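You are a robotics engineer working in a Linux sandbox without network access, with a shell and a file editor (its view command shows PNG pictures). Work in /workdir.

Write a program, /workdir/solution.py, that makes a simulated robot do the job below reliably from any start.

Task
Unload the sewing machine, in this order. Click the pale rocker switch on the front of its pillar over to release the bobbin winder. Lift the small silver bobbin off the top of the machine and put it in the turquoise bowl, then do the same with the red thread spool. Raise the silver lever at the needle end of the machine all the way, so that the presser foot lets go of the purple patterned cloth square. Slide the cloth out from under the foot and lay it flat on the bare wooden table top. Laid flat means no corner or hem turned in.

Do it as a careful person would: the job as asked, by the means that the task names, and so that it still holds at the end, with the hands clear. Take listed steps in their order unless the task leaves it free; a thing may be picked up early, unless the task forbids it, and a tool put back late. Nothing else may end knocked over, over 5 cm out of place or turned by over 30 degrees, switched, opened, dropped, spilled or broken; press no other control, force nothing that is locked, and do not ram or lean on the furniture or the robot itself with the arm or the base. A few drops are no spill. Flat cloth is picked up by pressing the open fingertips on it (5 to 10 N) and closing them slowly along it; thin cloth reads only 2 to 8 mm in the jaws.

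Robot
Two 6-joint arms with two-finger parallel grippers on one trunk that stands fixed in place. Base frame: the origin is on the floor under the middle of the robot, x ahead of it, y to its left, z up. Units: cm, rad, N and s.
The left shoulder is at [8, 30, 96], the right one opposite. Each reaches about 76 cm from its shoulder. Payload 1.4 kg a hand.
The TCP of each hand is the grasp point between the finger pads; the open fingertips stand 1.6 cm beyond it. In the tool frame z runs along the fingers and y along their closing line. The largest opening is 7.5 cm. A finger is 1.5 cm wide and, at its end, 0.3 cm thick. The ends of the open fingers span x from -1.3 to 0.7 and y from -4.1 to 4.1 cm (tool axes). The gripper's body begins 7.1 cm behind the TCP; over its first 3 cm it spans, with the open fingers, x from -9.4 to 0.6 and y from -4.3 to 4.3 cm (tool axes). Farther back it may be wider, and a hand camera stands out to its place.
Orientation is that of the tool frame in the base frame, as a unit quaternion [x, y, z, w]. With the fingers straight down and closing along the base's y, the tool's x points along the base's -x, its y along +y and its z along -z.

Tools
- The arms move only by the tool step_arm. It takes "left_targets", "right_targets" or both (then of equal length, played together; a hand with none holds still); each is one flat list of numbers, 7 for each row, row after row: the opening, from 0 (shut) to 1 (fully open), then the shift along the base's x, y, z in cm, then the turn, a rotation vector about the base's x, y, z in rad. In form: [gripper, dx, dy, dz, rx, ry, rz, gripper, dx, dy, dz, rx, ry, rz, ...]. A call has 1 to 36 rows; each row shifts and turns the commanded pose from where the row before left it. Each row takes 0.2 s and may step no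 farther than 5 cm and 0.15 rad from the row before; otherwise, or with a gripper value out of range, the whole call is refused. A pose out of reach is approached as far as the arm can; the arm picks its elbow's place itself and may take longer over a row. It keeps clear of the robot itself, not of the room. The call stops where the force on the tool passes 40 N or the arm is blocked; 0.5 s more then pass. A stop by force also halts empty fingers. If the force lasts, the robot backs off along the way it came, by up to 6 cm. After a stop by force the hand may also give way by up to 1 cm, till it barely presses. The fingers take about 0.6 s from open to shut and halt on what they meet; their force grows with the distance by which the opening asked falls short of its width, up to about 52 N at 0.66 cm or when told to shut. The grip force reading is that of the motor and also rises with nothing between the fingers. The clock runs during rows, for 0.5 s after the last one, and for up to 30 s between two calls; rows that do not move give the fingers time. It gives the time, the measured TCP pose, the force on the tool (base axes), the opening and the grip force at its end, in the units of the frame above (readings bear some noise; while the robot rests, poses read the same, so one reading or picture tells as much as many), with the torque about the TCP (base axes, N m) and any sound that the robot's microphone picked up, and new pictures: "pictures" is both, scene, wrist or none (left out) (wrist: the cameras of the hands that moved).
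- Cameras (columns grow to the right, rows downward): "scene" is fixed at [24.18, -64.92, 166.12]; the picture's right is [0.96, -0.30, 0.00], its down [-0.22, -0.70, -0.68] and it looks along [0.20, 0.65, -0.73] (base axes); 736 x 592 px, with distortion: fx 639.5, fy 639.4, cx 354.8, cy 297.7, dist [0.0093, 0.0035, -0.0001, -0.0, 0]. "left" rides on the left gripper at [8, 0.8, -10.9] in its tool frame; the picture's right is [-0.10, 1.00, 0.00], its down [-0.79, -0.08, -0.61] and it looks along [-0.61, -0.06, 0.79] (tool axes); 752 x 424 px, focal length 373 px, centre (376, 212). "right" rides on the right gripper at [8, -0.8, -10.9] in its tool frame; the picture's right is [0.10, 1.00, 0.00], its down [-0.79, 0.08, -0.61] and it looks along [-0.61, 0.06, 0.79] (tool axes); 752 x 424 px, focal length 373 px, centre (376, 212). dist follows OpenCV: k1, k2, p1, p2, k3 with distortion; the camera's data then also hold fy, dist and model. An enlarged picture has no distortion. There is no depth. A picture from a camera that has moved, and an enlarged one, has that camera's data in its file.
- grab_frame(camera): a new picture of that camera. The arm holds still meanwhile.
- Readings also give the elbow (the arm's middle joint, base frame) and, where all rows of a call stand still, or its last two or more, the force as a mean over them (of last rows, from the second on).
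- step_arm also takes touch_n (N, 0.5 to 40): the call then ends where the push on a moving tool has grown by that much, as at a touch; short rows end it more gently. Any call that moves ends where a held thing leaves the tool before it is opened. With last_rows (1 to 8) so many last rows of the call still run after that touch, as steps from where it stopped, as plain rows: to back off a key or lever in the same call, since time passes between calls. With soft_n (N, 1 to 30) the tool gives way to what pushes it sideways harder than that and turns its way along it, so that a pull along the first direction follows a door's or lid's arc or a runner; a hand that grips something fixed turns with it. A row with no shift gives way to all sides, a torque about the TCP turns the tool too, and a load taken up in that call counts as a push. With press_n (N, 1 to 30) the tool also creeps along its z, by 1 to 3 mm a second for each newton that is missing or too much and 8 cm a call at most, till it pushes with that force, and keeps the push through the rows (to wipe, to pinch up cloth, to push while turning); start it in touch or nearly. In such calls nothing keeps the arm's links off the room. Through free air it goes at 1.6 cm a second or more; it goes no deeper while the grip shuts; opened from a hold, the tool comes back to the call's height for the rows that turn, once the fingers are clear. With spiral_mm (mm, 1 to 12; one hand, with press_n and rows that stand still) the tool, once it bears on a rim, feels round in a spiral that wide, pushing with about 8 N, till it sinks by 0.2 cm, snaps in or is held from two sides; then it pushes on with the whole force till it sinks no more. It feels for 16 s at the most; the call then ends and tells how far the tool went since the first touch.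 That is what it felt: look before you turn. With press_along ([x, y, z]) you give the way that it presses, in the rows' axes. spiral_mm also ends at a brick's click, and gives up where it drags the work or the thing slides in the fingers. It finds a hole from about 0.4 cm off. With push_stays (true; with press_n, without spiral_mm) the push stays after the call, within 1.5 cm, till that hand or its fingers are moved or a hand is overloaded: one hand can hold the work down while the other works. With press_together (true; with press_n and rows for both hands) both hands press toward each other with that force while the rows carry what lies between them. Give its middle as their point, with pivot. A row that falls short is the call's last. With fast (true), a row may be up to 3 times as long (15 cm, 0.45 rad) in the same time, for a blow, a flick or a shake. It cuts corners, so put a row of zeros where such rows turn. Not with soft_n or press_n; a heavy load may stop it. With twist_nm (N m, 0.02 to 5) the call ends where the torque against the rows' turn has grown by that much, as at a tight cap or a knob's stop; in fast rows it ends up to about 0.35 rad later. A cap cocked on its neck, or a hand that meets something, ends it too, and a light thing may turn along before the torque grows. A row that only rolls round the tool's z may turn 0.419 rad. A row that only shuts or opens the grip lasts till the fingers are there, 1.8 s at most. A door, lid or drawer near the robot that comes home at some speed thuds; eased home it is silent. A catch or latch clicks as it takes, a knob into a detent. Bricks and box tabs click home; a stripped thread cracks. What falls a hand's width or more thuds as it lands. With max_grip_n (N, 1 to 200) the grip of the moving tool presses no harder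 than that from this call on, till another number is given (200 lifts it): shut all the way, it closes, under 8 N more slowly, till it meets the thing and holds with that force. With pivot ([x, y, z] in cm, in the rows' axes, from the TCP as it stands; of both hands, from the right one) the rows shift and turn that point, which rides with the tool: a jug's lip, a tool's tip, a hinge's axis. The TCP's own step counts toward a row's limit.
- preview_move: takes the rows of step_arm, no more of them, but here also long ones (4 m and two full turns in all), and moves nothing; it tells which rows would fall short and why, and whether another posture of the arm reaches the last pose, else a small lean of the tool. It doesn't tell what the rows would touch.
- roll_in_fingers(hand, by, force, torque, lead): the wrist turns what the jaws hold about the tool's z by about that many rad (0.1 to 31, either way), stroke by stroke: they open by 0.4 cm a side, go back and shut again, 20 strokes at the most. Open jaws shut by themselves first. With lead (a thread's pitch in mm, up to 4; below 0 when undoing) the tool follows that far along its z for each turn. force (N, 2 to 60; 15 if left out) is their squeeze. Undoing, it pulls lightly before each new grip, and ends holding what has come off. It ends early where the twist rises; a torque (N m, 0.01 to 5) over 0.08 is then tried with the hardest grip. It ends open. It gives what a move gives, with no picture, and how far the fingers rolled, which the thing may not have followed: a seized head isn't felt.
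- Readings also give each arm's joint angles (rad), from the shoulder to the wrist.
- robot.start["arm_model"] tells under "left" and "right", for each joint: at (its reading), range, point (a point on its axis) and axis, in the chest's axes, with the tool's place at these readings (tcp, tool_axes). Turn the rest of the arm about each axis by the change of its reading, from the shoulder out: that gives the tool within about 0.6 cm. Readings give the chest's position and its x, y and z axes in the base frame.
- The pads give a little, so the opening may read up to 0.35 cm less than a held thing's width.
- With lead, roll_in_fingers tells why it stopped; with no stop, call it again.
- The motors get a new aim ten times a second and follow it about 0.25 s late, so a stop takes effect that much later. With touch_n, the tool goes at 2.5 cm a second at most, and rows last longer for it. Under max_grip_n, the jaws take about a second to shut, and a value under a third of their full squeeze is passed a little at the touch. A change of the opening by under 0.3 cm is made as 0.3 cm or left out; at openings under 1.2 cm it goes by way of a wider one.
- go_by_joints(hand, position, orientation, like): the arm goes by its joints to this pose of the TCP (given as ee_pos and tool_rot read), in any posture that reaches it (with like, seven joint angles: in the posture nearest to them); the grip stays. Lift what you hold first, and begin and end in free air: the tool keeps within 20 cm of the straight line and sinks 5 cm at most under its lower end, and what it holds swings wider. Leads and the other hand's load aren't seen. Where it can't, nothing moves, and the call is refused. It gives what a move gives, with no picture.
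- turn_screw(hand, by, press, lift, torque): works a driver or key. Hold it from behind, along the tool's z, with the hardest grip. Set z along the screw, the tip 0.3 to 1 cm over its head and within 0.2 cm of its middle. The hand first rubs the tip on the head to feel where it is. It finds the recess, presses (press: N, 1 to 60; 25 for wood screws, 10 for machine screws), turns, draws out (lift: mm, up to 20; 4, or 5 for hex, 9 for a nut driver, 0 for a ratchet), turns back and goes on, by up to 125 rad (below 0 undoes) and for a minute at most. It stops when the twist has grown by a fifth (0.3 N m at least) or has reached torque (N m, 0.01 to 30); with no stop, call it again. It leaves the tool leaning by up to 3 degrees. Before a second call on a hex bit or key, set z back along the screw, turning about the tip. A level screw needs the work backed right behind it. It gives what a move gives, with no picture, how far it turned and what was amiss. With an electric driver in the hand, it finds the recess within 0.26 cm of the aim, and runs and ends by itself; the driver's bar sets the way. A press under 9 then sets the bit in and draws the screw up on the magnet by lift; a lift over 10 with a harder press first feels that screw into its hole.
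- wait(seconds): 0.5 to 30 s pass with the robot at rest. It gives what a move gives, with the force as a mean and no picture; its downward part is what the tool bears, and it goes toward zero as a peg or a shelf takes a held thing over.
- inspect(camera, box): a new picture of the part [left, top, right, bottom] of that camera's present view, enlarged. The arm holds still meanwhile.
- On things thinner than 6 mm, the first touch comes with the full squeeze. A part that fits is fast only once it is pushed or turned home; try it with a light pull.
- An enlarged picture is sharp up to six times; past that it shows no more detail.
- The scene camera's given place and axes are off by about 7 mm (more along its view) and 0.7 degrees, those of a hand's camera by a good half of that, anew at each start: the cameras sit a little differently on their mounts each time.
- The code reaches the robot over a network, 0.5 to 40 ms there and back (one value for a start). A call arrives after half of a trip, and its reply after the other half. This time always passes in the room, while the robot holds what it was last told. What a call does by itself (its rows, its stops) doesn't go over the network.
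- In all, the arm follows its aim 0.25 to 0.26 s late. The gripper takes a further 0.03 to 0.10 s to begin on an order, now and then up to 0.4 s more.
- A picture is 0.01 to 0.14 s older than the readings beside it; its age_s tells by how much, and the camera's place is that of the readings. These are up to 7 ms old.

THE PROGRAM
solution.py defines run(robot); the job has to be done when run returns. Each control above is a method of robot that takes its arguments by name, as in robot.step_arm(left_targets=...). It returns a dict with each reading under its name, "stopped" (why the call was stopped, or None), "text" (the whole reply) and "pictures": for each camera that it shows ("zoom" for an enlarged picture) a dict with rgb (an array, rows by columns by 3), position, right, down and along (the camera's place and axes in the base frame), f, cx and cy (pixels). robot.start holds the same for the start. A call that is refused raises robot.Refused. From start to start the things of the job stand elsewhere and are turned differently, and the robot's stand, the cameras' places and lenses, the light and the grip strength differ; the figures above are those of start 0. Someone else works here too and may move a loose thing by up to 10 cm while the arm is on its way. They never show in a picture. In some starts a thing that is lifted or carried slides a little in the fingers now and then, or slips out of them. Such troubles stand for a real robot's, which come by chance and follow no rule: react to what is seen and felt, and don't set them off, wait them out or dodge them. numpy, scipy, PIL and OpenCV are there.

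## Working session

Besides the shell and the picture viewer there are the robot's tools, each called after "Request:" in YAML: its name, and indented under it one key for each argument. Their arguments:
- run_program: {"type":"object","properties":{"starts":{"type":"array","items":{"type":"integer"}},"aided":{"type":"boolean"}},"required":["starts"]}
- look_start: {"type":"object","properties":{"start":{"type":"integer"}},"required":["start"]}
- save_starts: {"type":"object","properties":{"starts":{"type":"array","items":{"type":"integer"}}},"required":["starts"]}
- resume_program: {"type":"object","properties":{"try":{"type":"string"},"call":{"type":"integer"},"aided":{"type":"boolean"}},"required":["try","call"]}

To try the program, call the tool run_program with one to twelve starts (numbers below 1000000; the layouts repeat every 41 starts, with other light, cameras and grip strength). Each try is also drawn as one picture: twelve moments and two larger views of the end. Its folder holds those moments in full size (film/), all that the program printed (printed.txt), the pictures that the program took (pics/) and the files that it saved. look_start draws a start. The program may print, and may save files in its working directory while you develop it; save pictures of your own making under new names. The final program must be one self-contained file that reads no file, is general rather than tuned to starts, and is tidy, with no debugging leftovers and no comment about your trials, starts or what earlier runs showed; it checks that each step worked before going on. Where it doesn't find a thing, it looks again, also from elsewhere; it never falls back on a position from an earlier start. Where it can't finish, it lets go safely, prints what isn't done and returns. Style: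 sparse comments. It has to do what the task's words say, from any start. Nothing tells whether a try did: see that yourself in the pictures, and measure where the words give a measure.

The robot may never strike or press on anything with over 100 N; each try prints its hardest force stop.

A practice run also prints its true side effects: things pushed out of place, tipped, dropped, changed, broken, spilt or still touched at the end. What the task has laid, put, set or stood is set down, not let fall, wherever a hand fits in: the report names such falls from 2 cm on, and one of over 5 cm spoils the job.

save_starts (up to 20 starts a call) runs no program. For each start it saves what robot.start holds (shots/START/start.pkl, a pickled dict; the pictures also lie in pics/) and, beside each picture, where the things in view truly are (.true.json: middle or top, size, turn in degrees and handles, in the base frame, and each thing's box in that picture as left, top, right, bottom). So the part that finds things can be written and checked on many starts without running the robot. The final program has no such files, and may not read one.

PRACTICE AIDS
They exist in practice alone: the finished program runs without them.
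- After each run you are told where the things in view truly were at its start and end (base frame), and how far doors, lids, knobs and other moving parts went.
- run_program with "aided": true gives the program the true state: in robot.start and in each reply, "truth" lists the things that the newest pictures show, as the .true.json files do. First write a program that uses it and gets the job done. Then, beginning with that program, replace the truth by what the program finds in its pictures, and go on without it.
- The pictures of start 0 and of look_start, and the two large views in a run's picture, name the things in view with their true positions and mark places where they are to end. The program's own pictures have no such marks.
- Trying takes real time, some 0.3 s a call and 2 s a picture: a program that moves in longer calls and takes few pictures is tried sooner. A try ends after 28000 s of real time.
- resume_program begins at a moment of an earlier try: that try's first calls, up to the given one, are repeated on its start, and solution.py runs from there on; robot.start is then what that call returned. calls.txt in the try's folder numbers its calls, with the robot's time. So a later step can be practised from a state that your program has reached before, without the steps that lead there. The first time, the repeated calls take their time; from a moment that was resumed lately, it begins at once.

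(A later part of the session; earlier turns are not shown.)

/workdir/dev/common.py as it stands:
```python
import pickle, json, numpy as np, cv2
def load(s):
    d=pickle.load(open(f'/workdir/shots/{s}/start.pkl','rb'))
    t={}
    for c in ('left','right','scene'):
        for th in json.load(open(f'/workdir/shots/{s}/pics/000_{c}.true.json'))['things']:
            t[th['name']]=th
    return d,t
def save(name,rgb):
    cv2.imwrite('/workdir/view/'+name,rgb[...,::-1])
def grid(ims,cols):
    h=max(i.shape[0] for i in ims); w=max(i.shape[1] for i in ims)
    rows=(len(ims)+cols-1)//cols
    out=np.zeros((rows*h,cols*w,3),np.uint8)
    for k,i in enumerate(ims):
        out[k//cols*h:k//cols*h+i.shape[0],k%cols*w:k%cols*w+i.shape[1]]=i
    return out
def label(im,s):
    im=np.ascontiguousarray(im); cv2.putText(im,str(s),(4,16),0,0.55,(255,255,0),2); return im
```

View /workdir/view/g0.png

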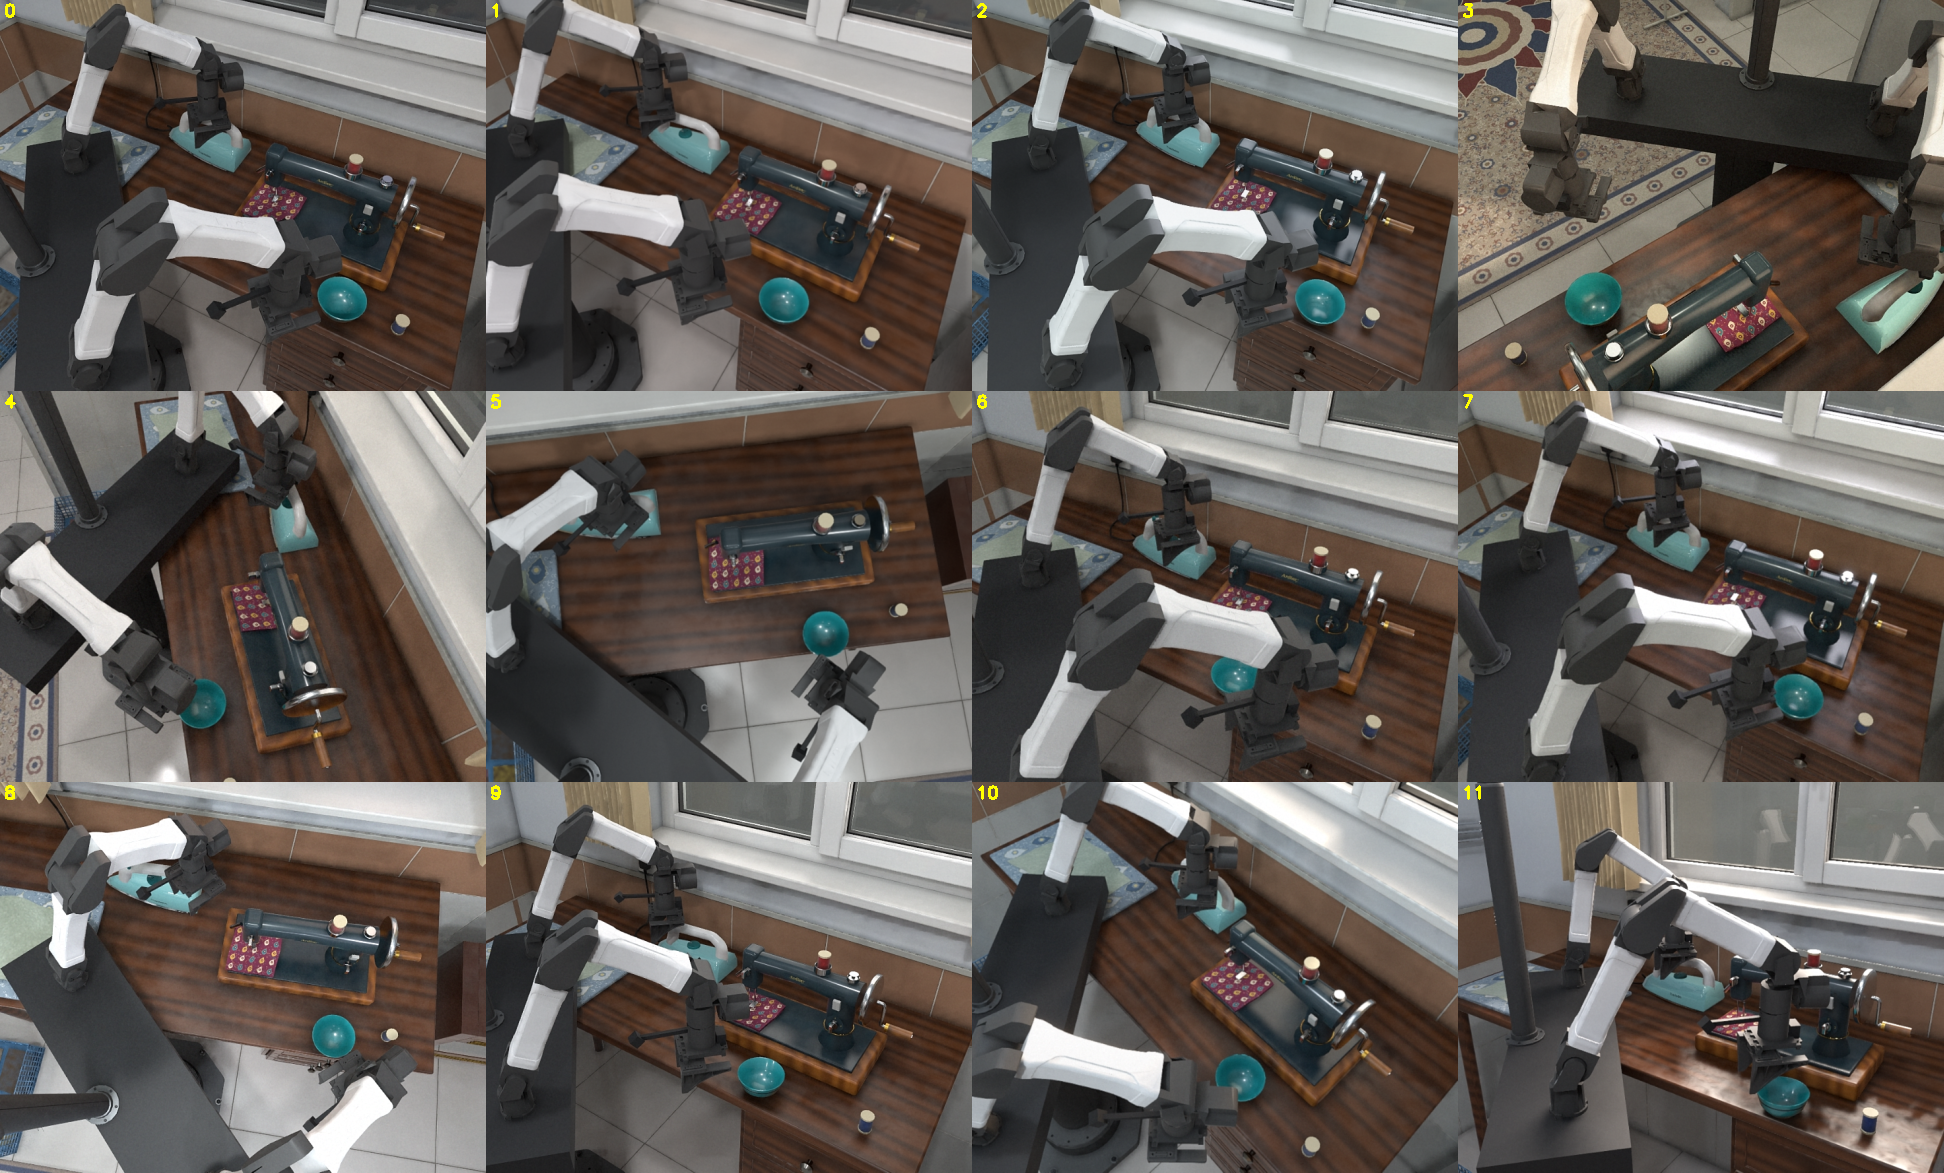

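View /workdir/view/g1.png

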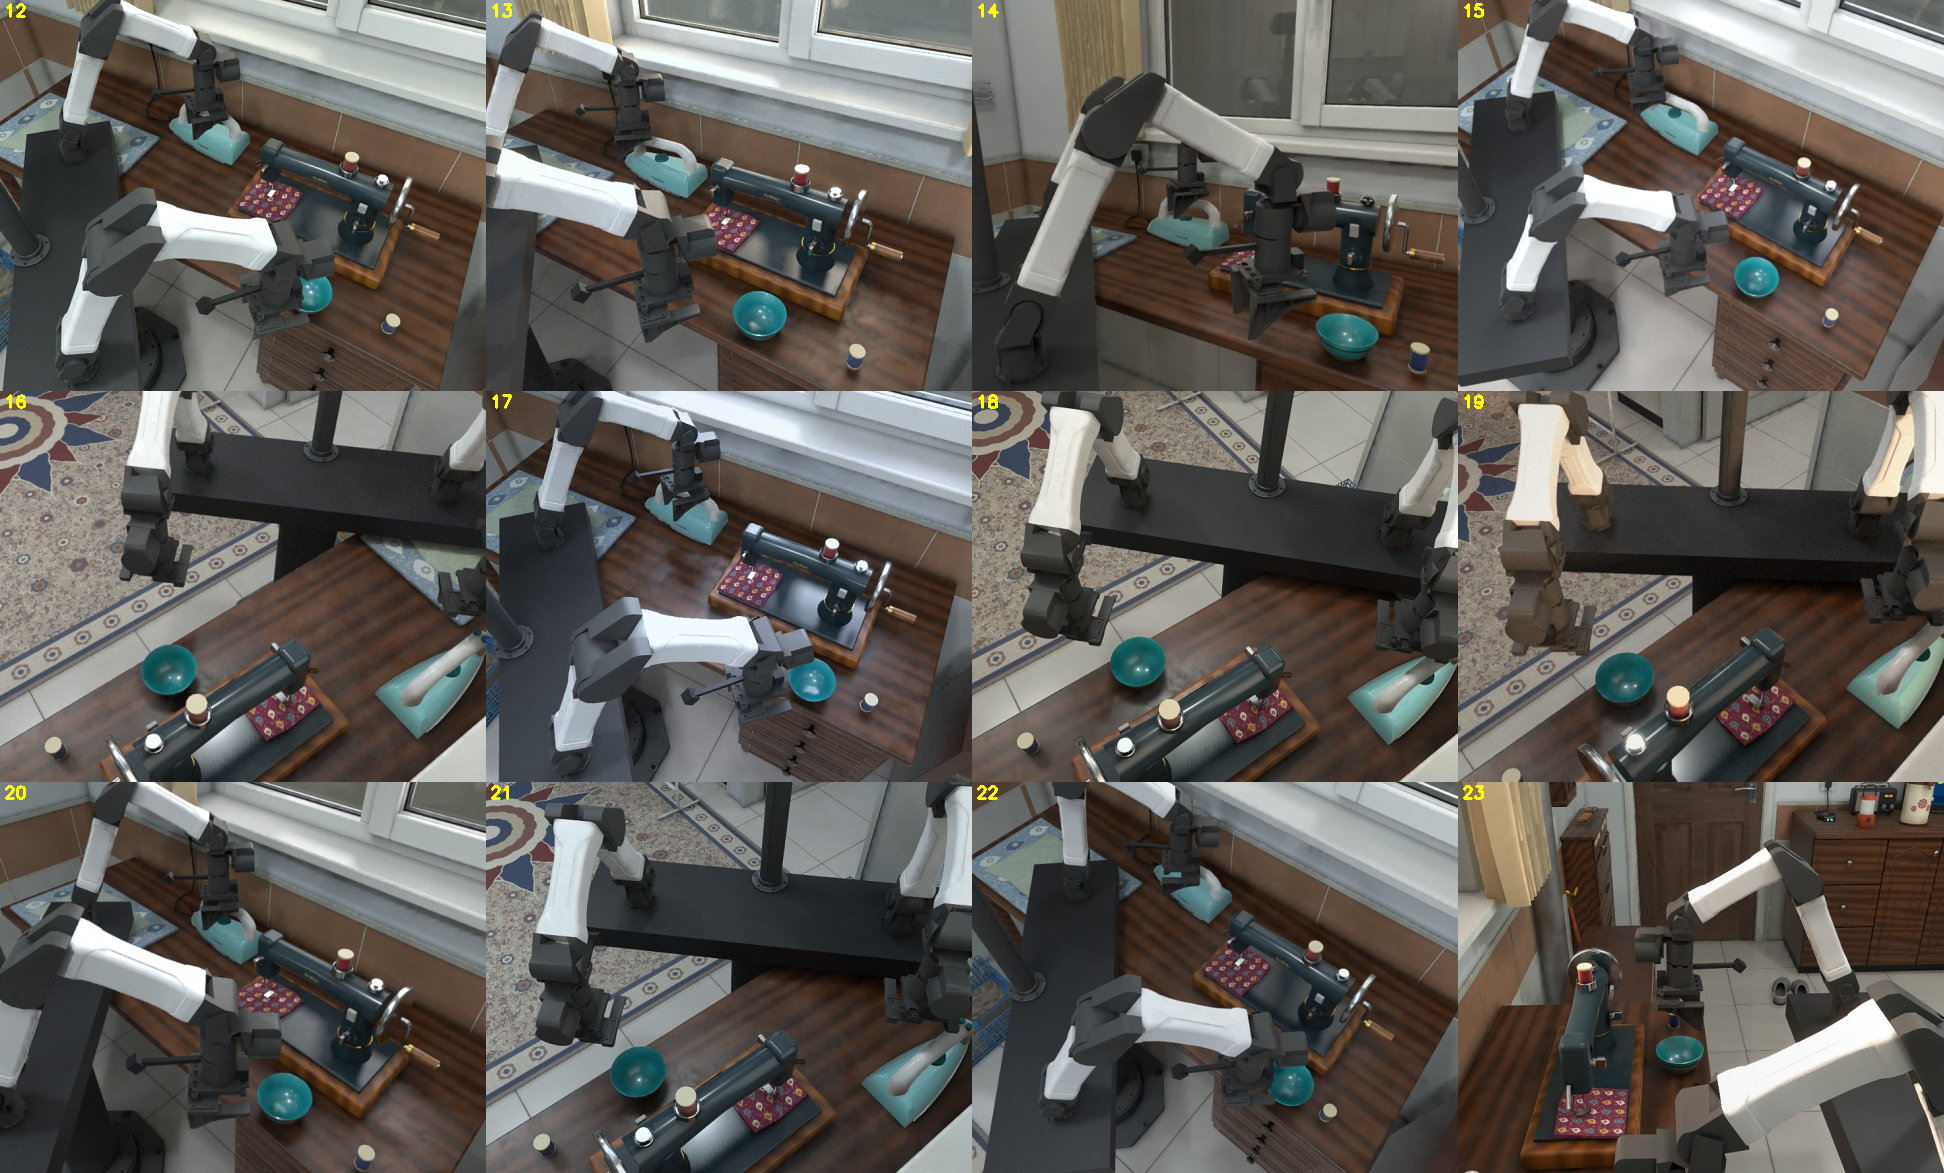

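View /workdir/view/g2.png

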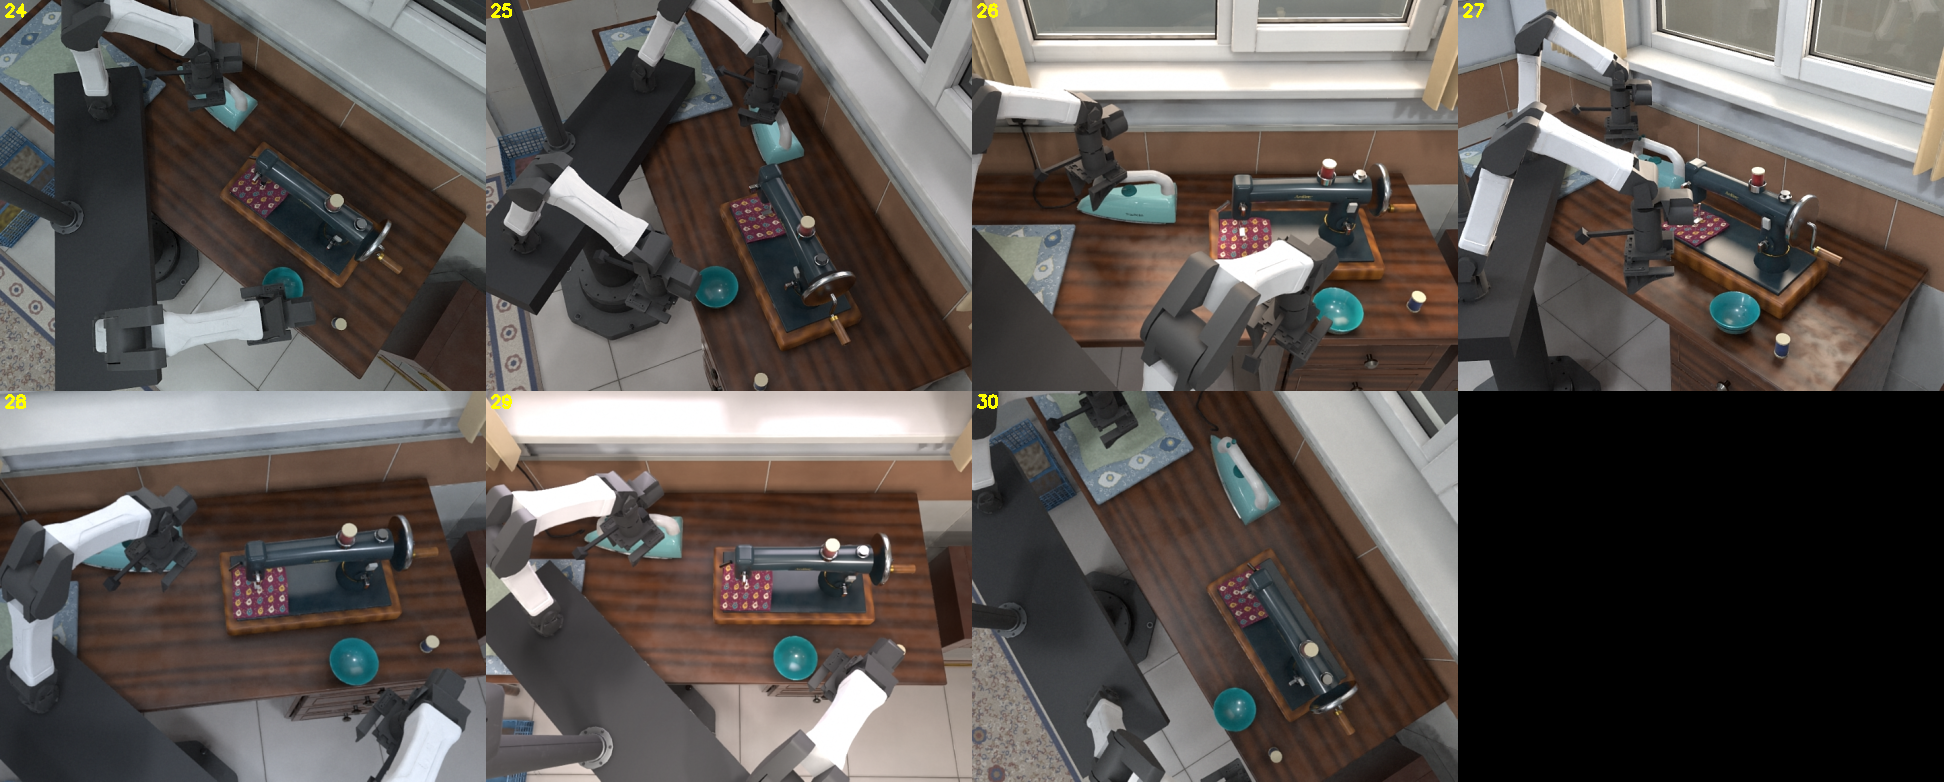

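Request:
save_starts:
  starts: [31,32,33,34,35,36,37,38,39,40,41,64,71]

```text
shots/31: start.pkl, pics/000_scene.true.json, pics/000_right.true.json, pics/000_left.true.json
shots/32: start.pkl, pics/000_scene.true.json, pics/000_right.true.json, pics/000_left.true.json
shots/33: start.pkl, pics/000_scene.true.json, pics/000_right.true.json, pics/000_left.true.json
shots/34: start.pkl, pics/000_scene.true.json, pics/000_right.true.json, pics/000_left.true.json
shots/35: start.pkl, pics/000_scene.true.json, pics/000_right.true.json, pics/000_left.true.json
shots/36: start.pkl, pics/000_scene.true.json, pics/000_right.true.json, pics/000_left.true.json
shots/37: start.pkl, pics/000_scene.true.json, pics/000_right.true.json, pics/000_left.true.json
shots/38: start.pkl, pics/000_scene.true.json, pics/000_right.true.json, pics/000_left.true.json
shots/39: start.pkl, pics/000_scene.true.json, pics/000_right.true.json, pics/000_left.true.json
shots/40: start.pkl, pics/000_scene.true.json, pics/000_right.true.json, pics/000_left.true.json
shots/41: start.pkl, pics/000_scene.true.json, pics/000_right.true.json, pics/000_left.true.json
shots/64: start.pkl, pics/000_scene.true.json, pics/000_right.true.json, pics/000_left.true.json
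shots/71: start.pkl, pics/000_scene.true.json, pics/000_right.true.json, pics/000_left.true.json
```

```bash
cd /workdir/dev && cat >> common.py <<'EOF'
def mframe(t):
    """machine origin (x,y) and yaw from truth"""
    c=t['bobbin winder clutch'] if 'bobbin winder clutch' in t else None
    sp=t.get('red thread spool')
    if 'sewing machine' in t: m=t['sewing machine']; return np.array(m['centre'][:2]),np.radians(m['yaw'])
    if 'mending table' in t:
        tb=t['mending table']; yaw=np.radians(tb['yaw']); u=np.array([np.cos(yaw),np.sin(yaw)]); v=np.array([-u[1],u[0]])
        return np.array(tb['top'][:2])+36*u-0.9*v,yaw
def tom(p,o,yaw):
    u=np.array([np.cos(yaw),np.sin(yaw)]); v=np.array([-u[1],u[0]]); d=np.array(p[:2])-o
    return np.round([d@u,d@v,p[2]],1).tolist()
EOF
python3 -c "
from common import *
ims=[]
for s in list(range(42))+[64,71]:
    d,t=load(s)
    o,yaw=mframe(t)
    g=lambda n,k='centre': tom(t[n][k],o,yaw) if n in t else None
    print(s,np.round(o,1),round(np.degrees(yaw)),'bowl',g('turquoise bowl'),'blue',g('blue thread spool'),'iron',g('iron'),'cloth',g('unsewn pot holder'),'bob',g('bobbin'),'sp',g('red thread spool'), d['left_ee_pos'][2],d['chest position'][2])
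    if s>30: ims.append(label(cv2.resize(d['pictures']['scene']['rgb'],None,fx=0.6,fy=0.6,interpolation=cv2.INTER_AREA),s))
save('g0.png',grid(ims[:12],4))
for s in (3,23,30):
  d,t=load(s); o,yaw=mframe(t)
  print()
  for n,th in t.items():
    print(n,{k:(tom(v,o,yaw) if k in('centre','pivot','top') else [tom(x,o,yaw) for x in v] if k in ('handles','corners') else v) for k,v in th.items() if k not in('name','box','own_corners')}) if s==3 or n in('creased tea towel','table ironing board') else 0
"
```

```text
0 [65.1 -4.2] -45 bowl [12.6, -19.4, 78.5] blue [26.0, -18.1, 78.2] iron [-44.1, 13.9, 83.6] cloth [-12.2, -1.8, 81.8] bob [12.5, -0.1, 101.2] sp [5.0, -0.1, 102.4] 88.53 96.0
1 [ 72.1 -11.3] -45 bowl [6.7, -20.4, 78.5] blue None iron [-44.0, 14.0, 83.6] cloth [-12.2, -1.6, 81.8] bob [12.6, 0.0, 101.2] sp [5.0, 0.1, 102.4] 88.54 96.0
2 [65.1 -4.2] -45 bowl [14.8, -20.6, 78.5] blue [26.0, -18.1, 78.2] iron [-44.1, 13.9, 83.6] cloth [-12.2, -1.8, 81.8] bob [12.5, -0.1, 101.2] sp [5.0, -0.1, 102.4] 88.57 96.0
3 [65.1 -4.2] -45 bowl [9.1, -18.7, 78.5] blue [26.0, -18.1, 78.2] iron [-44.1, 13.9, 83.6] cloth [-12.2, -1.8, 81.8] bob [12.5, -0.1, 101.2] sp [5.0, -0.1, 102.4] 88.49 95.99
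4 [58.  -4.2] -45 bowl [8.4, -20.7, 78.5] blue [26.0, -18.1, 78.2] iron [-44.0, 14.0, 83.6] cloth [-12.2, -1.7, 81.8] bob [12.5, -0.1, 101.2] sp [5.0, -0.1, 102.4] 88.44 96.01
5 [65.1 -4.2] -45 bowl [6.9, -21.6, 78.5] blue [26.0, -18.1, 78.2] iron [-44.1, 13.9, 83.6] cloth [-12.2, -1.8, 81.8] bob [12.5, -0.1, 101.2] sp [5.0, -0.1, 102.4] 88.79 96.0
6 [65.1  2.8] -45 bowl [-3.8, -21.2, 78.5] blue [26.0, -18.0, 78.2] iron [-44.1, 13.9, 83.6] cloth [-12.3, -1.7, 81.8] bob [12.4, 0.0, 101.2] sp [4.9, -0.0, 102.4] 88.64 95.98
7 [65.1 -4.2] -45 bowl [11.5, -19.7, 78.5] blue [26.0, -18.1, 78.2] iron [-44.1, 13.9, 83.6] cloth [-12.2, -1.8, 81.8] bob [12.5, -0.1, 101.2] sp [5.0, -0.1, 102.4] 88.5 96.01
8 [58.   2.8] -45 bowl [11.1, -20.9, 78.5] blue [26.0, -18.0, 78.2] iron [-44.0, 14.0, 83.6] cloth [-12.2, -1.6, 81.8] bob [12.4, -0.0, 101.2] sp [4.9, -0.0, 102.4] 88.48 96.0
9 [ 72.2 -11.3] -45 bowl [0.9, -20.3, 78.5] blue None iron [-44.1, 13.9, 83.6] cloth [-12.3, -1.7, 81.8] bob [12.5, -0.1, 101.2] sp [4.9, -0.0, 102.4] 88.55 96.0
10 [65.1  2.8] -45 bowl [6.1, -18.8, 78.5] blue [26.0, -18.0, 78.2] iron [-44.1, 13.9, 83.6] cloth [-12.3, -1.7, 81.8] bob [12.4, 0.0, 101.2] sp [4.9, -0.0, 102.4] 88.59 96.01
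11 [58.  -4.2] -45 bowl [8.9, -21.8, 78.5] blue [26.0, -18.1, 78.2] iron [-44.0, 14.0, 83.6] cloth [-12.2, -1.7, 81.8] bob [12.5, -0.1, 101.2] sp [5.0, -0.1, 102.4] 88.5 95.98
12 [65.1 -4.2] -45 bowl [7.1, -20.9, 78.5] blue [26.0, -18.1, 78.2] iron [-44.1, 13.9, 83.6] cloth [-12.2, -1.8, 81.8] bob [12.5, -0.1, 101.2] sp [5.0, -0.1, 102.4] 88.45 96.0
13 [ 72.2 -11.3] -45 bowl [6.1, -19.7, 78.5] blue None iron [-44.1, 13.9, 83.6] cloth [-12.3, -1.7, 81.8] bob [12.5, -0.1, 101.2] sp [4.9, -0.0, 102.4] 88.53 96.0
14 [65.1 -4.2] -45 bowl [13.9, -19.7, 78.5] blue [26.0, -18.1, 78.2] iron [-44.1, 13.9, 83.6] cloth [-12.2, -1.8, 81.8] bob [12.5, -0.1, 101.2] sp [5.0, -0.1, 102.4] 88.58 96.01
15 [ 72.1 -11.3] -45 bowl [6.2, -19.7, 78.5] blue None iron [-44.0, 14.0, 83.6] cloth [-12.2, -1.6, 81.8] bob [12.6, 0.0, 101.2] sp [5.0, 0.1, 102.4] 88.58 95.99
16 [ 72.1 -11.3] -45 bowl [1.1, -18.5, 78.5] blue [26.0, -18.0, 78.2] iron [-44.0, 14.0, 83.6] cloth [-12.2, -1.6, 81.8] bob [12.6, 0.0, 101.2] sp [5.0, 0.1, 102.4] 89.19 96.01
17 [65.1 -4.2] -45 bowl [12.3, -19.9, 78.5] blue [26.0, -18.1, 78.2] iron [-44.1, 13.9, 83.6] cloth [-12.2, -1.8, 81.8] bob [12.5, -0.1, 101.2] sp [5.0, -0.1, 102.4] 88.57 96.0
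18 [58.  -4.2] -45 bowl [1.1, -20.2, 78.5] blue [26.0, -18.1, 78.2] iron [-44.0, 14.0, 83.6] cloth [-12.2, -1.7, 81.8] bob [12.5, -0.1, 101.2] sp [5.0, -0.1, 102.4] 88.48 95.99
19 [58.  -4.2] -45 bowl [0.8, -20.4, 78.5] blue [26.0, -18.1, 78.2] iron [-44.0, 14.0, 83.6] cloth [-12.2, -1.7, 81.8] bob [12.5, -0.1, 101.2] sp [5.0, -0.1, 102.4] 88.49 95.99
20 [65.1 -4.2] -45 bowl [8.0, -19.3, 78.5] blue [26.0, -18.1, 78.2] iron [-44.1, 13.9, 83.6] cloth [-12.2, -1.8, 81.8] bob [12.5, -0.1, 101.2] sp [5.0, -0.1, 102.4] 88.52 95.99
21 [58.  -4.2] -45 bowl [4.7, -19.2, 78.5] blue [26.0, -18.1, 78.2] iron [-44.0, 14.0, 83.6] cloth [-12.2, -1.7, 81.8] bob [12.5, -0.1, 101.2] sp [5.0, -0.1, 102.4] 88.92 96.0
22 [58.  -4.2] -45 bowl [15.6, -18.5, 78.5] blue [26.0, -18.1, 78.2] iron [-44.0, 14.0, 83.6] cloth [-12.2, -1.7, 81.8] bob [12.5, -0.1, 101.2] sp [5.0, -0.1, 102.4] 88.54 95.98
23 [ 63. -19.] -90 bowl [8.6, -19.0, 78.5] blue [26.0, -18.0, 78.2] iron [-44.0, 14.0, 83.6] cloth [-12.2, -1.6, 81.8] bob [12.5, -0.0, 101.2] sp [5.0, -0.0, 102.4] 88.74 96.01
24 [58.  -4.2] -45 bowl [8.6, -20.1, 78.5] blue [26.0, -18.1, 78.2] iron [-44.0, 14.0, 83.6] cloth [-12.2, -1.7, 81.8] bob [12.5, -0.1, 101.2] sp [5.0, -0.1, 102.4] 88.52 96.0
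25 [65.1 -4.2] -45 bowl [1.7, -19.8, 78.5] blue [26.0, -18.1, 78.2] iron [-44.1, 13.9, 83.6] cloth [-12.2, -1.8, 81.8] bob [12.5, -0.1, 101.2] sp [5.0, -0.1, 102.4] 88.55 95.99
26 [ 72.2 -11.3] -45 bowl [6.8, -21.5, 78.5] blue None iron [-44.1, 13.9, 83.6] cloth [-12.3, -1.7, 81.8] bob [12.5, -0.1, 101.2] sp [4.9, -0.0, 102.4] 88.5 95.99
27 [ 65.1 -11.3] -45 bowl [13.6, -18.3, 78.5] blue [26.0, -18.0, 78.2] iron [-44.1, 13.9, 83.6] cloth [-12.3, -1.7, 81.8] bob [12.5, -0.1, 101.2] sp [4.9, -0.0, 102.4] 88.48 96.0
28 [65.1  2.8] -45 bowl [6.9, -20.9, 78.5] blue [26.0, -18.0, 78.2] iron [-44.1, 13.9, 83.6] cloth [-12.3, -1.7, 81.8] bob [12.4, 0.0, 101.2] sp [4.9, -0.0, 102.4] 88.46 96.0
29 [58.  -4.2] -45 bowl [-0.3, -20.1, 78.5] blue [26.0, -18.1, 78.2] iron [-44.0, 14.0, 83.6] cloth [-12.2, -1.7, 81.8] bob [12.5, -0.1, 101.2] sp [5.0, -0.1, 102.4] 88.49 95.99
30 [ 53.1 -39. ] -90 bowl [10.4, -20.9, 78.5] blue [26.0, -18.1, 78.2] iron None cloth [-12.2, -1.7, 81.8] bob [12.5, -0.1, 101.2] sp [5.0, -0.1, 102.4] 88.5 95.99
31 [58.  -4.2] -45 bowl [15.1, -19.5, 78.5] blue [26.0, -18.1, 78.2] iron [-44.0, 14.0, 83.6] cloth [-12.2, -1.7, 81.8] bob [12.5, -0.1, 101.2] sp [5.0, -0.1, 102.4] 89.0 96.0
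32 [58.  -4.2] -45 bowl [10.3, -20.4, 78.5] blue [26.0, -18.1, 78.2] iron [-44.0, 14.0, 83.6] cloth [-12.2, -1.7, 81.8] bob [12.5, -0.1, 101.2] sp [5.0, -0.1, 102.4] 88.5 96.0
33 [ 65.1 -11.3] -45 bowl [2.8, -19.9, 78.5] blue None iron [-44.1, 13.9, 83.6] cloth [-12.3, -1.7, 81.8] bob [12.5, -0.1, 101.2] sp [4.9, -0.0, 102.4] 88.49 96.02
34 [ 72.1 -11.3] -45 bowl [11.7, -21.3, 78.5] blue None iron [-44.0, 14.0, 83.6] cloth [-12.2, -1.6, 81.8] bob [12.6, 0.0, 101.2] sp [5.0, 0.1, 102.4] 88.48 96.0
35 [65.1 -4.2] -45 bowl [0.1, -21.6, 78.5] blue [26.0, -18.1, 78.2] iron [-44.1, 13.9, 83.6] cloth [-12.2, -1.8, 81.8] bob [12.5, -0.1, 101.2] sp [5.0, -0.1, 102.4] 88.48 96.01
36 [65.1 -4.2] -45 bowl [16.4, -21.2, 78.5] blue [26.0, -18.1, 78.2] iron [-44.1, 13.9, 83.6] cloth [-12.2, -1.8, 81.8] bob [12.5, -0.1, 101.2] sp [5.0, -0.1, 102.4] 88.45 96.01
37 [58.  -4.2] -45 bowl [13.5, -20.9, 78.5] blue [26.0, -18.1, 78.2] iron [-44.0, 14.0, 83.6] cloth [-12.2, -1.7, 81.8] bob [12.5, -0.1, 101.2] sp [5.0, -0.1, 102.4] 88.45 96.0
38 [65.1 -4.2] -45 bowl [3.8, -19.4, 78.5] blue [26.0, -18.1, 78.2] iron [-44.1, 13.9, 83.6] cloth [-12.2, -1.8, 81.8] bob [12.5, -0.1, 101.2] sp [5.0, -0.1, 102.4] 88.52 96.0
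39 [65.1 -4.2] -45 bowl [-2.5, -19.7, 78.5] blue [26.0, -18.1, 78.2] iron [-44.1, 13.9, 83.6] cloth [-12.2, -1.8, 81.8] bob [12.5, -0.1, 101.2] sp [5.0, -0.1, 102.4] 88.48 95.98
40 [72.2 -4.2] -45 bowl [3.6, -18.2, 78.5] blue [26.0, -18.1, 78.2] iron [-44.1, 13.9, 83.6] cloth [-12.2, -1.8, 81.8] bob [12.5, -0.1, 101.2] sp [5.0, -0.1, 102.4] 88.5 96.0
41 [65.1 -4.2] -45 bowl [12.6, -19.4, 78.5] blue [26.0, -18.1, 78.2] iron [-44.1, 13.9, 83.6] cloth [-12.2, -1.8, 81.8] bob [12.5, -0.1, 101.2] sp [5.0, -0.1, 102.4] 88.53 96.01
64 [ 63. -19.] -90 bowl [8.6, -19.0, 78.5] blue [26.0, -18.0, 78.2] iron None cloth [-12.2, -1.6, 81.8] bob [12.5, -0.0, 101.2] sp [5.0, -0.0, 102.4] 88.78 96.01
71 [ 53.1 -39. ] -90 bowl [10.4, -20.9, 78.5] blue [26.0, -18.1, 78.2] iron [-44.0, 13.9, 83.6] cloth [-12.2, -1.7, 81.8] bob [12.5, -0.1, 101.2] sp [5.0, -0.1, 102.4] 88.51 96.01

bobbin winder clutch {'centre': [11.0, -4.2, 95.0], 'handles': [[11.0, -4.8, 95.7]], 'moves': 'turns', 'axis': [0.71, -0.71, 0.0], 'pivot': [11.0, -4.0, 95.0], 'now': 16.0, 'shut_open': [0.0, 16.0]}
bobbin {'centre': [12.5, -0.1, 101.2], 'size': [2.1, 2.0, 1.2], 'yaw': -135.0, 'tilt': 0, 'foot_top_z': [100.6, 101.8]}
turquoise bowl {'centre': [9.1, -18.7, 78.5], 'size': [11.0, 11.0, 5.1], 'yaw': -123.0, 'tilt': 0, 'foot_top_z': [76.0, 81.1]}
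red thread spool {'centre': [5.0, -0.1, 102.4], 'size': [3.0, 3.0, 4.4], 'yaw': -135.0, 'tilt': 0, 'foot_top_z': [100.2, 104.6]}
presser foot lever {'centre': [-17.7, 1.1, 90.3], 'handles': [[-18.1, 1.1, 89.8]], 'moves': 'turns', 'axis': [-0.71, -0.71, 0.0], 'pivot': [-16.3, 1.1, 92.0], 'now': 50.0, 'shut_open': [0.0, 50.0]}
unsewn pot holder {'centre': [-12.2, -1.8, 81.8], 'corners': [[-5.5, 4.4, 81.8], [-18.2, 4.7, 81.8], [-19.1, -8.1, 81.9], [-6.4, -8.3, 81.8]], 'top_z': 82.2, 'lies_open': 1.0}
mending table {'top': [-36.0, 0.9, 76.0], 'size': [144.0, 50.0], 'yaw': -45.0}
iron heat dial {'centre': [-42.5, 13.9, 83.9], 'handles': [[-42.5, 13.9, 84.0]], 'moves': 'turns', 'axis': [0.0, 0.0, -1.0], 'pivot': [-42.5, 13.9, 83.4], 'now': 0.0, 'shut_open': [0.0, 270.0]}
iron {'centre': [-44.1, 13.9, 83.6], 'size': [28.0, 11.5, 15.1], 'yaw': -45.0, 'tilt': 0, 'foot_top_z': [76.0, 91.1], 'handles': [[-43.1, 13.9, 88.9]]}
presser foot {'centre': [-13.0, 0.6, 83.7], 'moves': 'slides', 'axis': [0.0, 0.0, -1.0], 'now': 1.2, 'shut_open': [0.0, 1.2]}
thread tension knob {'centre': [-13.5, -3.9, 94.5], 'handles': [[-13.5, -4.6, 94.5]], 'moves': 'turns', 'axis': [0.71, 0.71, 0.0], 'pivot': [-13.5, -2.6, 94.5], 'now': 0.0, 'shut_open': [0.0, 240.0]}
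blue thread spool {'centre': [26.0, -18.1, 78.2], 'size': [3.0, 3.0, 4.4], 'yaw': -135.0, 'tilt': 0, 'foot_top_z': [76.0, 80.4]}
sewing machine {'centre': [0.0, 0.0, 88.7], 'size': [42.0, 21.0, 25.4], 'yaw': -45.0, 'tilt': 0, 'foot_top_z': [76.0, 101.4]}
thread drawer {'centre': [17.0, -10.7, 62.8], 'handles': [[17.0, -26.0, 64.5]], 'moves': 'slides', 'axis': [-0.71, -0.71, 0.0], 'now': 0.0, 'shut_open': [0.0, 32.8]}
sewing machine flywheel {'centre': [17.5, -0.1, 96.5], 'moves': 'turns', 'axis': [0.71, -0.71, 0.0], 'pivot': [17.0, -0.1, 96.5], 'now': -0.0, 'shut_open': [0.0, 360.0]}
sewing machine crank {'centre': [24.0, -0.1, 91.2], 'handles': [[24.9, 0.0, 90.5]], 'moves': 'turns', 'axis': [0.71, -0.71, 0.0], 'pivot': [18.5, -0.1, 96.5], 'now': -0.0, 'shut_open': [0.0, 360.0]}

creased tea towel {'centre': [-81.7, -8.0, 77.5], 'corners': [[-66.2, -21.0, 77.5], [-64.5, 3.2, 77.5], [-98.1, 3.3, 77.5], [-99.8, -21.0, 77.5]], 'top_z': 77.9, 'lies_open': 1.0}
table ironing board {'centre': [-82.0, -8.0, 76.7], 'size': [50.0, 32.0, 1.4], 'yaw': -90.0, 'tilt': 0, 'foot_top_z': [76.0, 77.4]}

creased tea towel {'centre': [-81.7, -8.1, 77.5], 'corners': [[-66.2, -21.1, 77.5], [-64.5, 3.1, 77.5], [-98.1, 3.2, 77.5], [-99.8, -21.1, 77.5]], 'top_z': 77.9, 'lies_open': 1.0}
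table ironing board {'centre': [-82.0, -8.1, 76.7], 'size': [50.0, 32.0, 1.4], 'yaw': -90.0, 'tilt': 0, 'foot_top_z': [76.0, 77.4]}
```

View /workdir/view/g0.png

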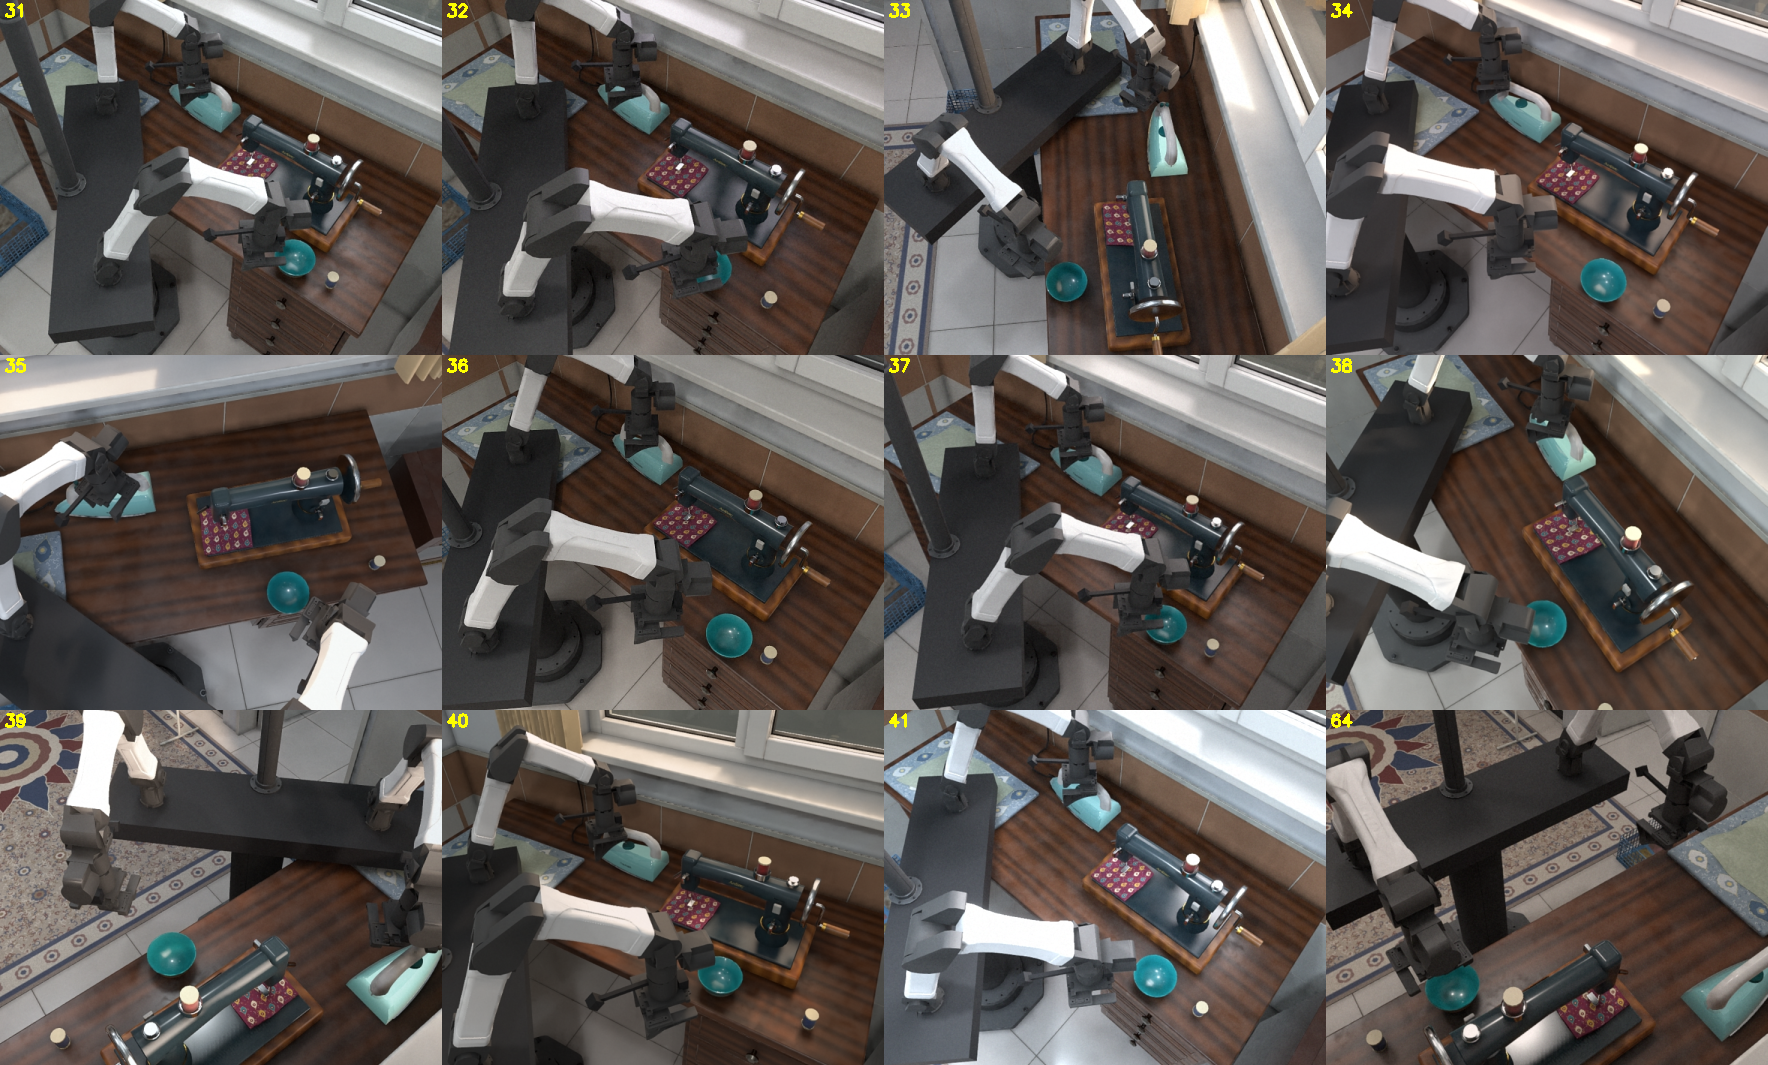

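```bash
cd /workdir && cat > dev/kin.py <<'EOF'
import numpy as np
from scipy.spatial.transform import Rotation as Rot
from scipy.optimize import least_squares
J=[0,1,3,4,5,6]
def rod(a,t):
    K=np.array([[0,-a[2],a[1]],[a[2],0,-a[0]],[-a[1],a[0],0]]); return np.eye(3)+np.sin(t)*K+(1-np.cos(t))*K@K
class Kin:
    def __init__(s,start,hand):
        m=start['arm_model'][hand]; c=np.array(start['chest position'])
        s.at=np.array(m['at'])[J]; s.lo,s.hi=np.array(m['range'])[J].T
        s.pt=np.array(m['point'])[J]+c; s.ax=np.array(m['axis'])[J]; s.ax/=np.linalg.norm(s.ax,axis=1)[:,None]
        s.tcp=np.array(m['tcp'])+c; s.R0=Rot.from_matrix(np.array(m['tool_axes']).T).as_matrix()
    def fk(s,q,full=False):
        R=np.eye(3); t=np.zeros(3); P=[];A=[]
        for i in range(6):
            P.append(R@s.pt[i]+t); A.append(R@s.ax[i])
            Ri=rod(s.ax[i],q[i]-s.at[i]); t=t+R@(s.pt[i]-Ri@s.pt[i]); R=R@Ri
        if full: return R@s.tcp+t,R@s.R0,np.array(P),np.array(A)
        return R@s.tcp+t,R@s.R0
    def ik(s,p,R,q0=None,it=60):
        q=(s.at if q0 is None else q0).copy()
        for _ in range(it):
            pp,RR,P,A=s.fk(q,True)
            e=np.r_[p-pp,20*Rot.from_matrix(R@RR.T).as_rotvec()]
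            if np.linalg.norm(e)<0.01: break
            Jm=np.r_[np.cross(A,pp-P).T,20*A.T]
            dq=np.linalg.solve(Jm.T@Jm+1.0*np.eye(6),Jm.T@e)
            dq*=min(1,0.4/np.abs(dq).max())
            q=np.clip(q+dq,s.lo,s.hi)
        return q,np.linalg.norm(e)
def toolR(az,pitch,roll=0):
    """fingers toward azimuth az, pitch below level (deg); roll about the fingers"""
    az,pitch,roll=np.radians([az,pitch,roll])
    z=np.array([np.cos(az)*np.cos(pitch),np.sin(az)*np.cos(pitch),-np.sin(pitch)])
    y=np.array([-np.sin(az),np.cos(az),0]); x=np.cross(y,z)
    return np.c_[x,y,z]@rod([0,0,1],roll)
EOF
cd dev && python3 -c "
from common import *; from kin import *
for s in (0,1,4,6,8,27,40,23,30):
    d,t=load(s); o,yaw=mframe(t)
    u=np.array([np.cos(yaw),np.sin(yaw),0]); v=np.array([-u[1],u[0],0])
    W=lambda a,b,c: np.r_[o,0]+a*u+b*v+np.array([0,0,c])
    print('start',s,o,np.degrees(yaw))
    for nm,p in (('bobbin',W(12.5,0,101.5)),('bobbin+3',W(12.5,0,104.5)),('spool',W(5,0,103.5)),('spool+4',W(5,0,107.5)),('cloth',W(-12,-6,83)),('bowl',W(8,-20,79)),('lever',W(-18.5,1,89))):
      for h,sh in (('right',(8,-30)),('left',(8,30))):
        K=Kin(d,h); az=np.degrees(np.arctan2(p[1]-sh[1],p[0]-6))
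        ok=[pt for pt in range(-10,95,5) if K.ik(p,toolR(az,pt))[1]<0.1]
        if ok: print('   ',nm,h,'az rel v %.0f'%(az-np.degrees(yaw)-90),'pitch',ok[0],ok[-1])
"
```

```text
start 0 [65.1 -4.2] -45.0
    bobbin right az rel v -31 pitch -10 20
    bobbin+3 right az rel v -31 pitch -10 20
    spool right az rel v -25 pitch -10 30
    spool left az rel v -76 pitch -10 10
    spool+4 right az rel v -25 pitch -10 25
    spool+4 left az rel v -76 pitch -10 5
    cloth right az rel v -12 pitch 0 70
    cloth left az rel v -78 pitch 0 70
    bowl right az rel v -38 pitch 10 85
    bowl left az rel v -92 pitch -10 20
    lever right az rel v -5 pitch -10 55
    lever left az rel v -69 pitch 0 75
start 1 [ 72.1 -11.3] -45.0
    bobbin right az rel v -38 pitch -10 5
    bobbin+3 right az rel v -38 pitch -10 0
    spool right az rel v -33 pitch -10 15
    spool+4 right az rel v -33 pitch -10 10
    cloth right az rel v -22 pitch 0 65
    cloth left az rel v -80 pitch -10 50
    bowl right az rel v -46 pitch 0 65
    lever right az rel v -14 pitch -10 50
    lever left az rel v -72 pitch -10 55
start 4 [58.  -4.2] -45.0
    bobbin right az rel v -29 pitch -10 40
    bobbin left az rel v -80 pitch -10 10
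    bobbin+3 right az rel v -29 pitch -10 35
    bobbin+3 left az rel v -80 pitch -10 5
    spool right az rel v -23 pitch -10 40
    spool left az rel v -79 pitch -10 25
    spool+4 right az rel v -23 pitch -10 35
    spool+4 left az rel v -79 pitch -10 20
    cloth right az rel v -8 pitch 5 85
    cloth left az rel v -82 pitch 5 85
    bowl right az rel v -37 pitch 15 90
    bowl left az rel v -96 pitch -10 35
    lever right az rel v -0 pitch -5 65
    lever left az rel v -72 pitch 5 90
start 6 [65.1  2.8] -45.0
    bobbin right az rel v -26 pitch -10 15
    bobbin left az rel v -73 pitch -10 -5
    bobbin+3 right az rel v -26 pitch -10 15
    bobbin+3 left az rel v -73 pitch -10 -5
    spool right az rel v -20 pitch -10 20
    spool left az rel v -71 pitch -10 20
    spool+4 right az rel v -20 pitch -10 15
    spool+4 left az rel v -71 pitch -10 15
    cloth right az rel v -6 pitch -5 60
    cloth left az rel v -71 pitch 5 80
    bowl right az rel v -31 pitch 10 80
    bowl left az rel v -88 pitch -10 40
    lever right az rel v -0 pitch -10 40
    lever left az rel v -61 pitch 0 80
start 8 [58.   2.8] -45.0
    bobbin right az rel v -24 pitch -10 35
    bobbin left az rel v -76 pitch -10 20
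    bobbin+3 right az rel v -24 pitch -10 30
    bobbin+3 left az rel v -76 pitch -10 15
    spool right az rel v -17 pitch -10 35
    spool left az rel v -74 pitch -10 35
    spool+4 right az rel v -17 pitch -10 30
    spool+4 left az rel v -74 pitch -10 30
    cloth right az rel v -2 pitch 5 75
    cloth left az rel v -75 pitch 10 90
    bowl right az rel v -28 pitch 15 90
    bowl left az rel v -92 pitch -10 50
    lever right az rel v 5 pitch -10 55
    lever left az rel v -64 pitch 5 90
start 27 [ 65.1 -11.3] -45.0
    bobbin right az rel v -37 pitch -10 25
    bobbin+3 right az rel v -37 pitch -10 20
    spool right az rel v -31 pitch -10 35
    spool left az rel v -81 pitch -10 -5
    spool+4 right az rel v -31 pitch -10 30
    cloth right az rel v -19 pitch 5 80
    cloth left az rel v -84 pitch -5 60
    bowl right az rel v -46 pitch 10 85
    lever right az rel v -10 pitch -5 65
    lever left az rel v -75 pitch -5 70
start 40 [72.21944802 -4.19224023] -45.0
    bobbin right az rel v -32 pitch -10 -5
    bobbin+3 right az rel v -32 pitch -10 -10
    spool right az rel v -27 pitch -10 10
    spool+4 right az rel v -27 pitch -10 5
    cloth right az rel v -16 pitch -5 55
    cloth left az rel v -74 pitch -5 55
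    bowl right az rel v -39 pitch 0 65
    lever right az rel v -9 pitch -10 40
    lever left az rel v -66 pitch -5 60
start 23 [ 63. -19.] -90.0
    bobbin right az rel v -2 pitch -10 50
    bobbin+3 right az rel v -2 pitch -10 45
    spool right az rel v 6 pitch -10 45
    spool+4 right az rel v 6 pitch -10 40
    cloth right az rel v 24 pitch 0 70
    cloth left az rel v -36 pitch -10 55
    bowl right az rel v 5 pitch 25 90
    bowl left az rel v -57 pitch -10 40
    lever right az rel v 27 pitch -10 45
    lever left az rel v -28 pitch -10 45
start 30 [ 53.1 -39. ] -90.0
    bobbin right az rel v -25 pitch -10 60
    bobbin+3 right az rel v -25 pitch -10 55
    spool right az rel v -17 pitch -10 65
    spool+4 right az rel v -17 pitch -10 55
    cloth right az rel v 4 pitch 15 90
    cloth left az rel v -54 pitch -10 35
    bowl right az rel v -32 pitch 30 90
    lever right az rel v 11 pitch 0 80
    lever left az rel v -46 pitch -10 35
```

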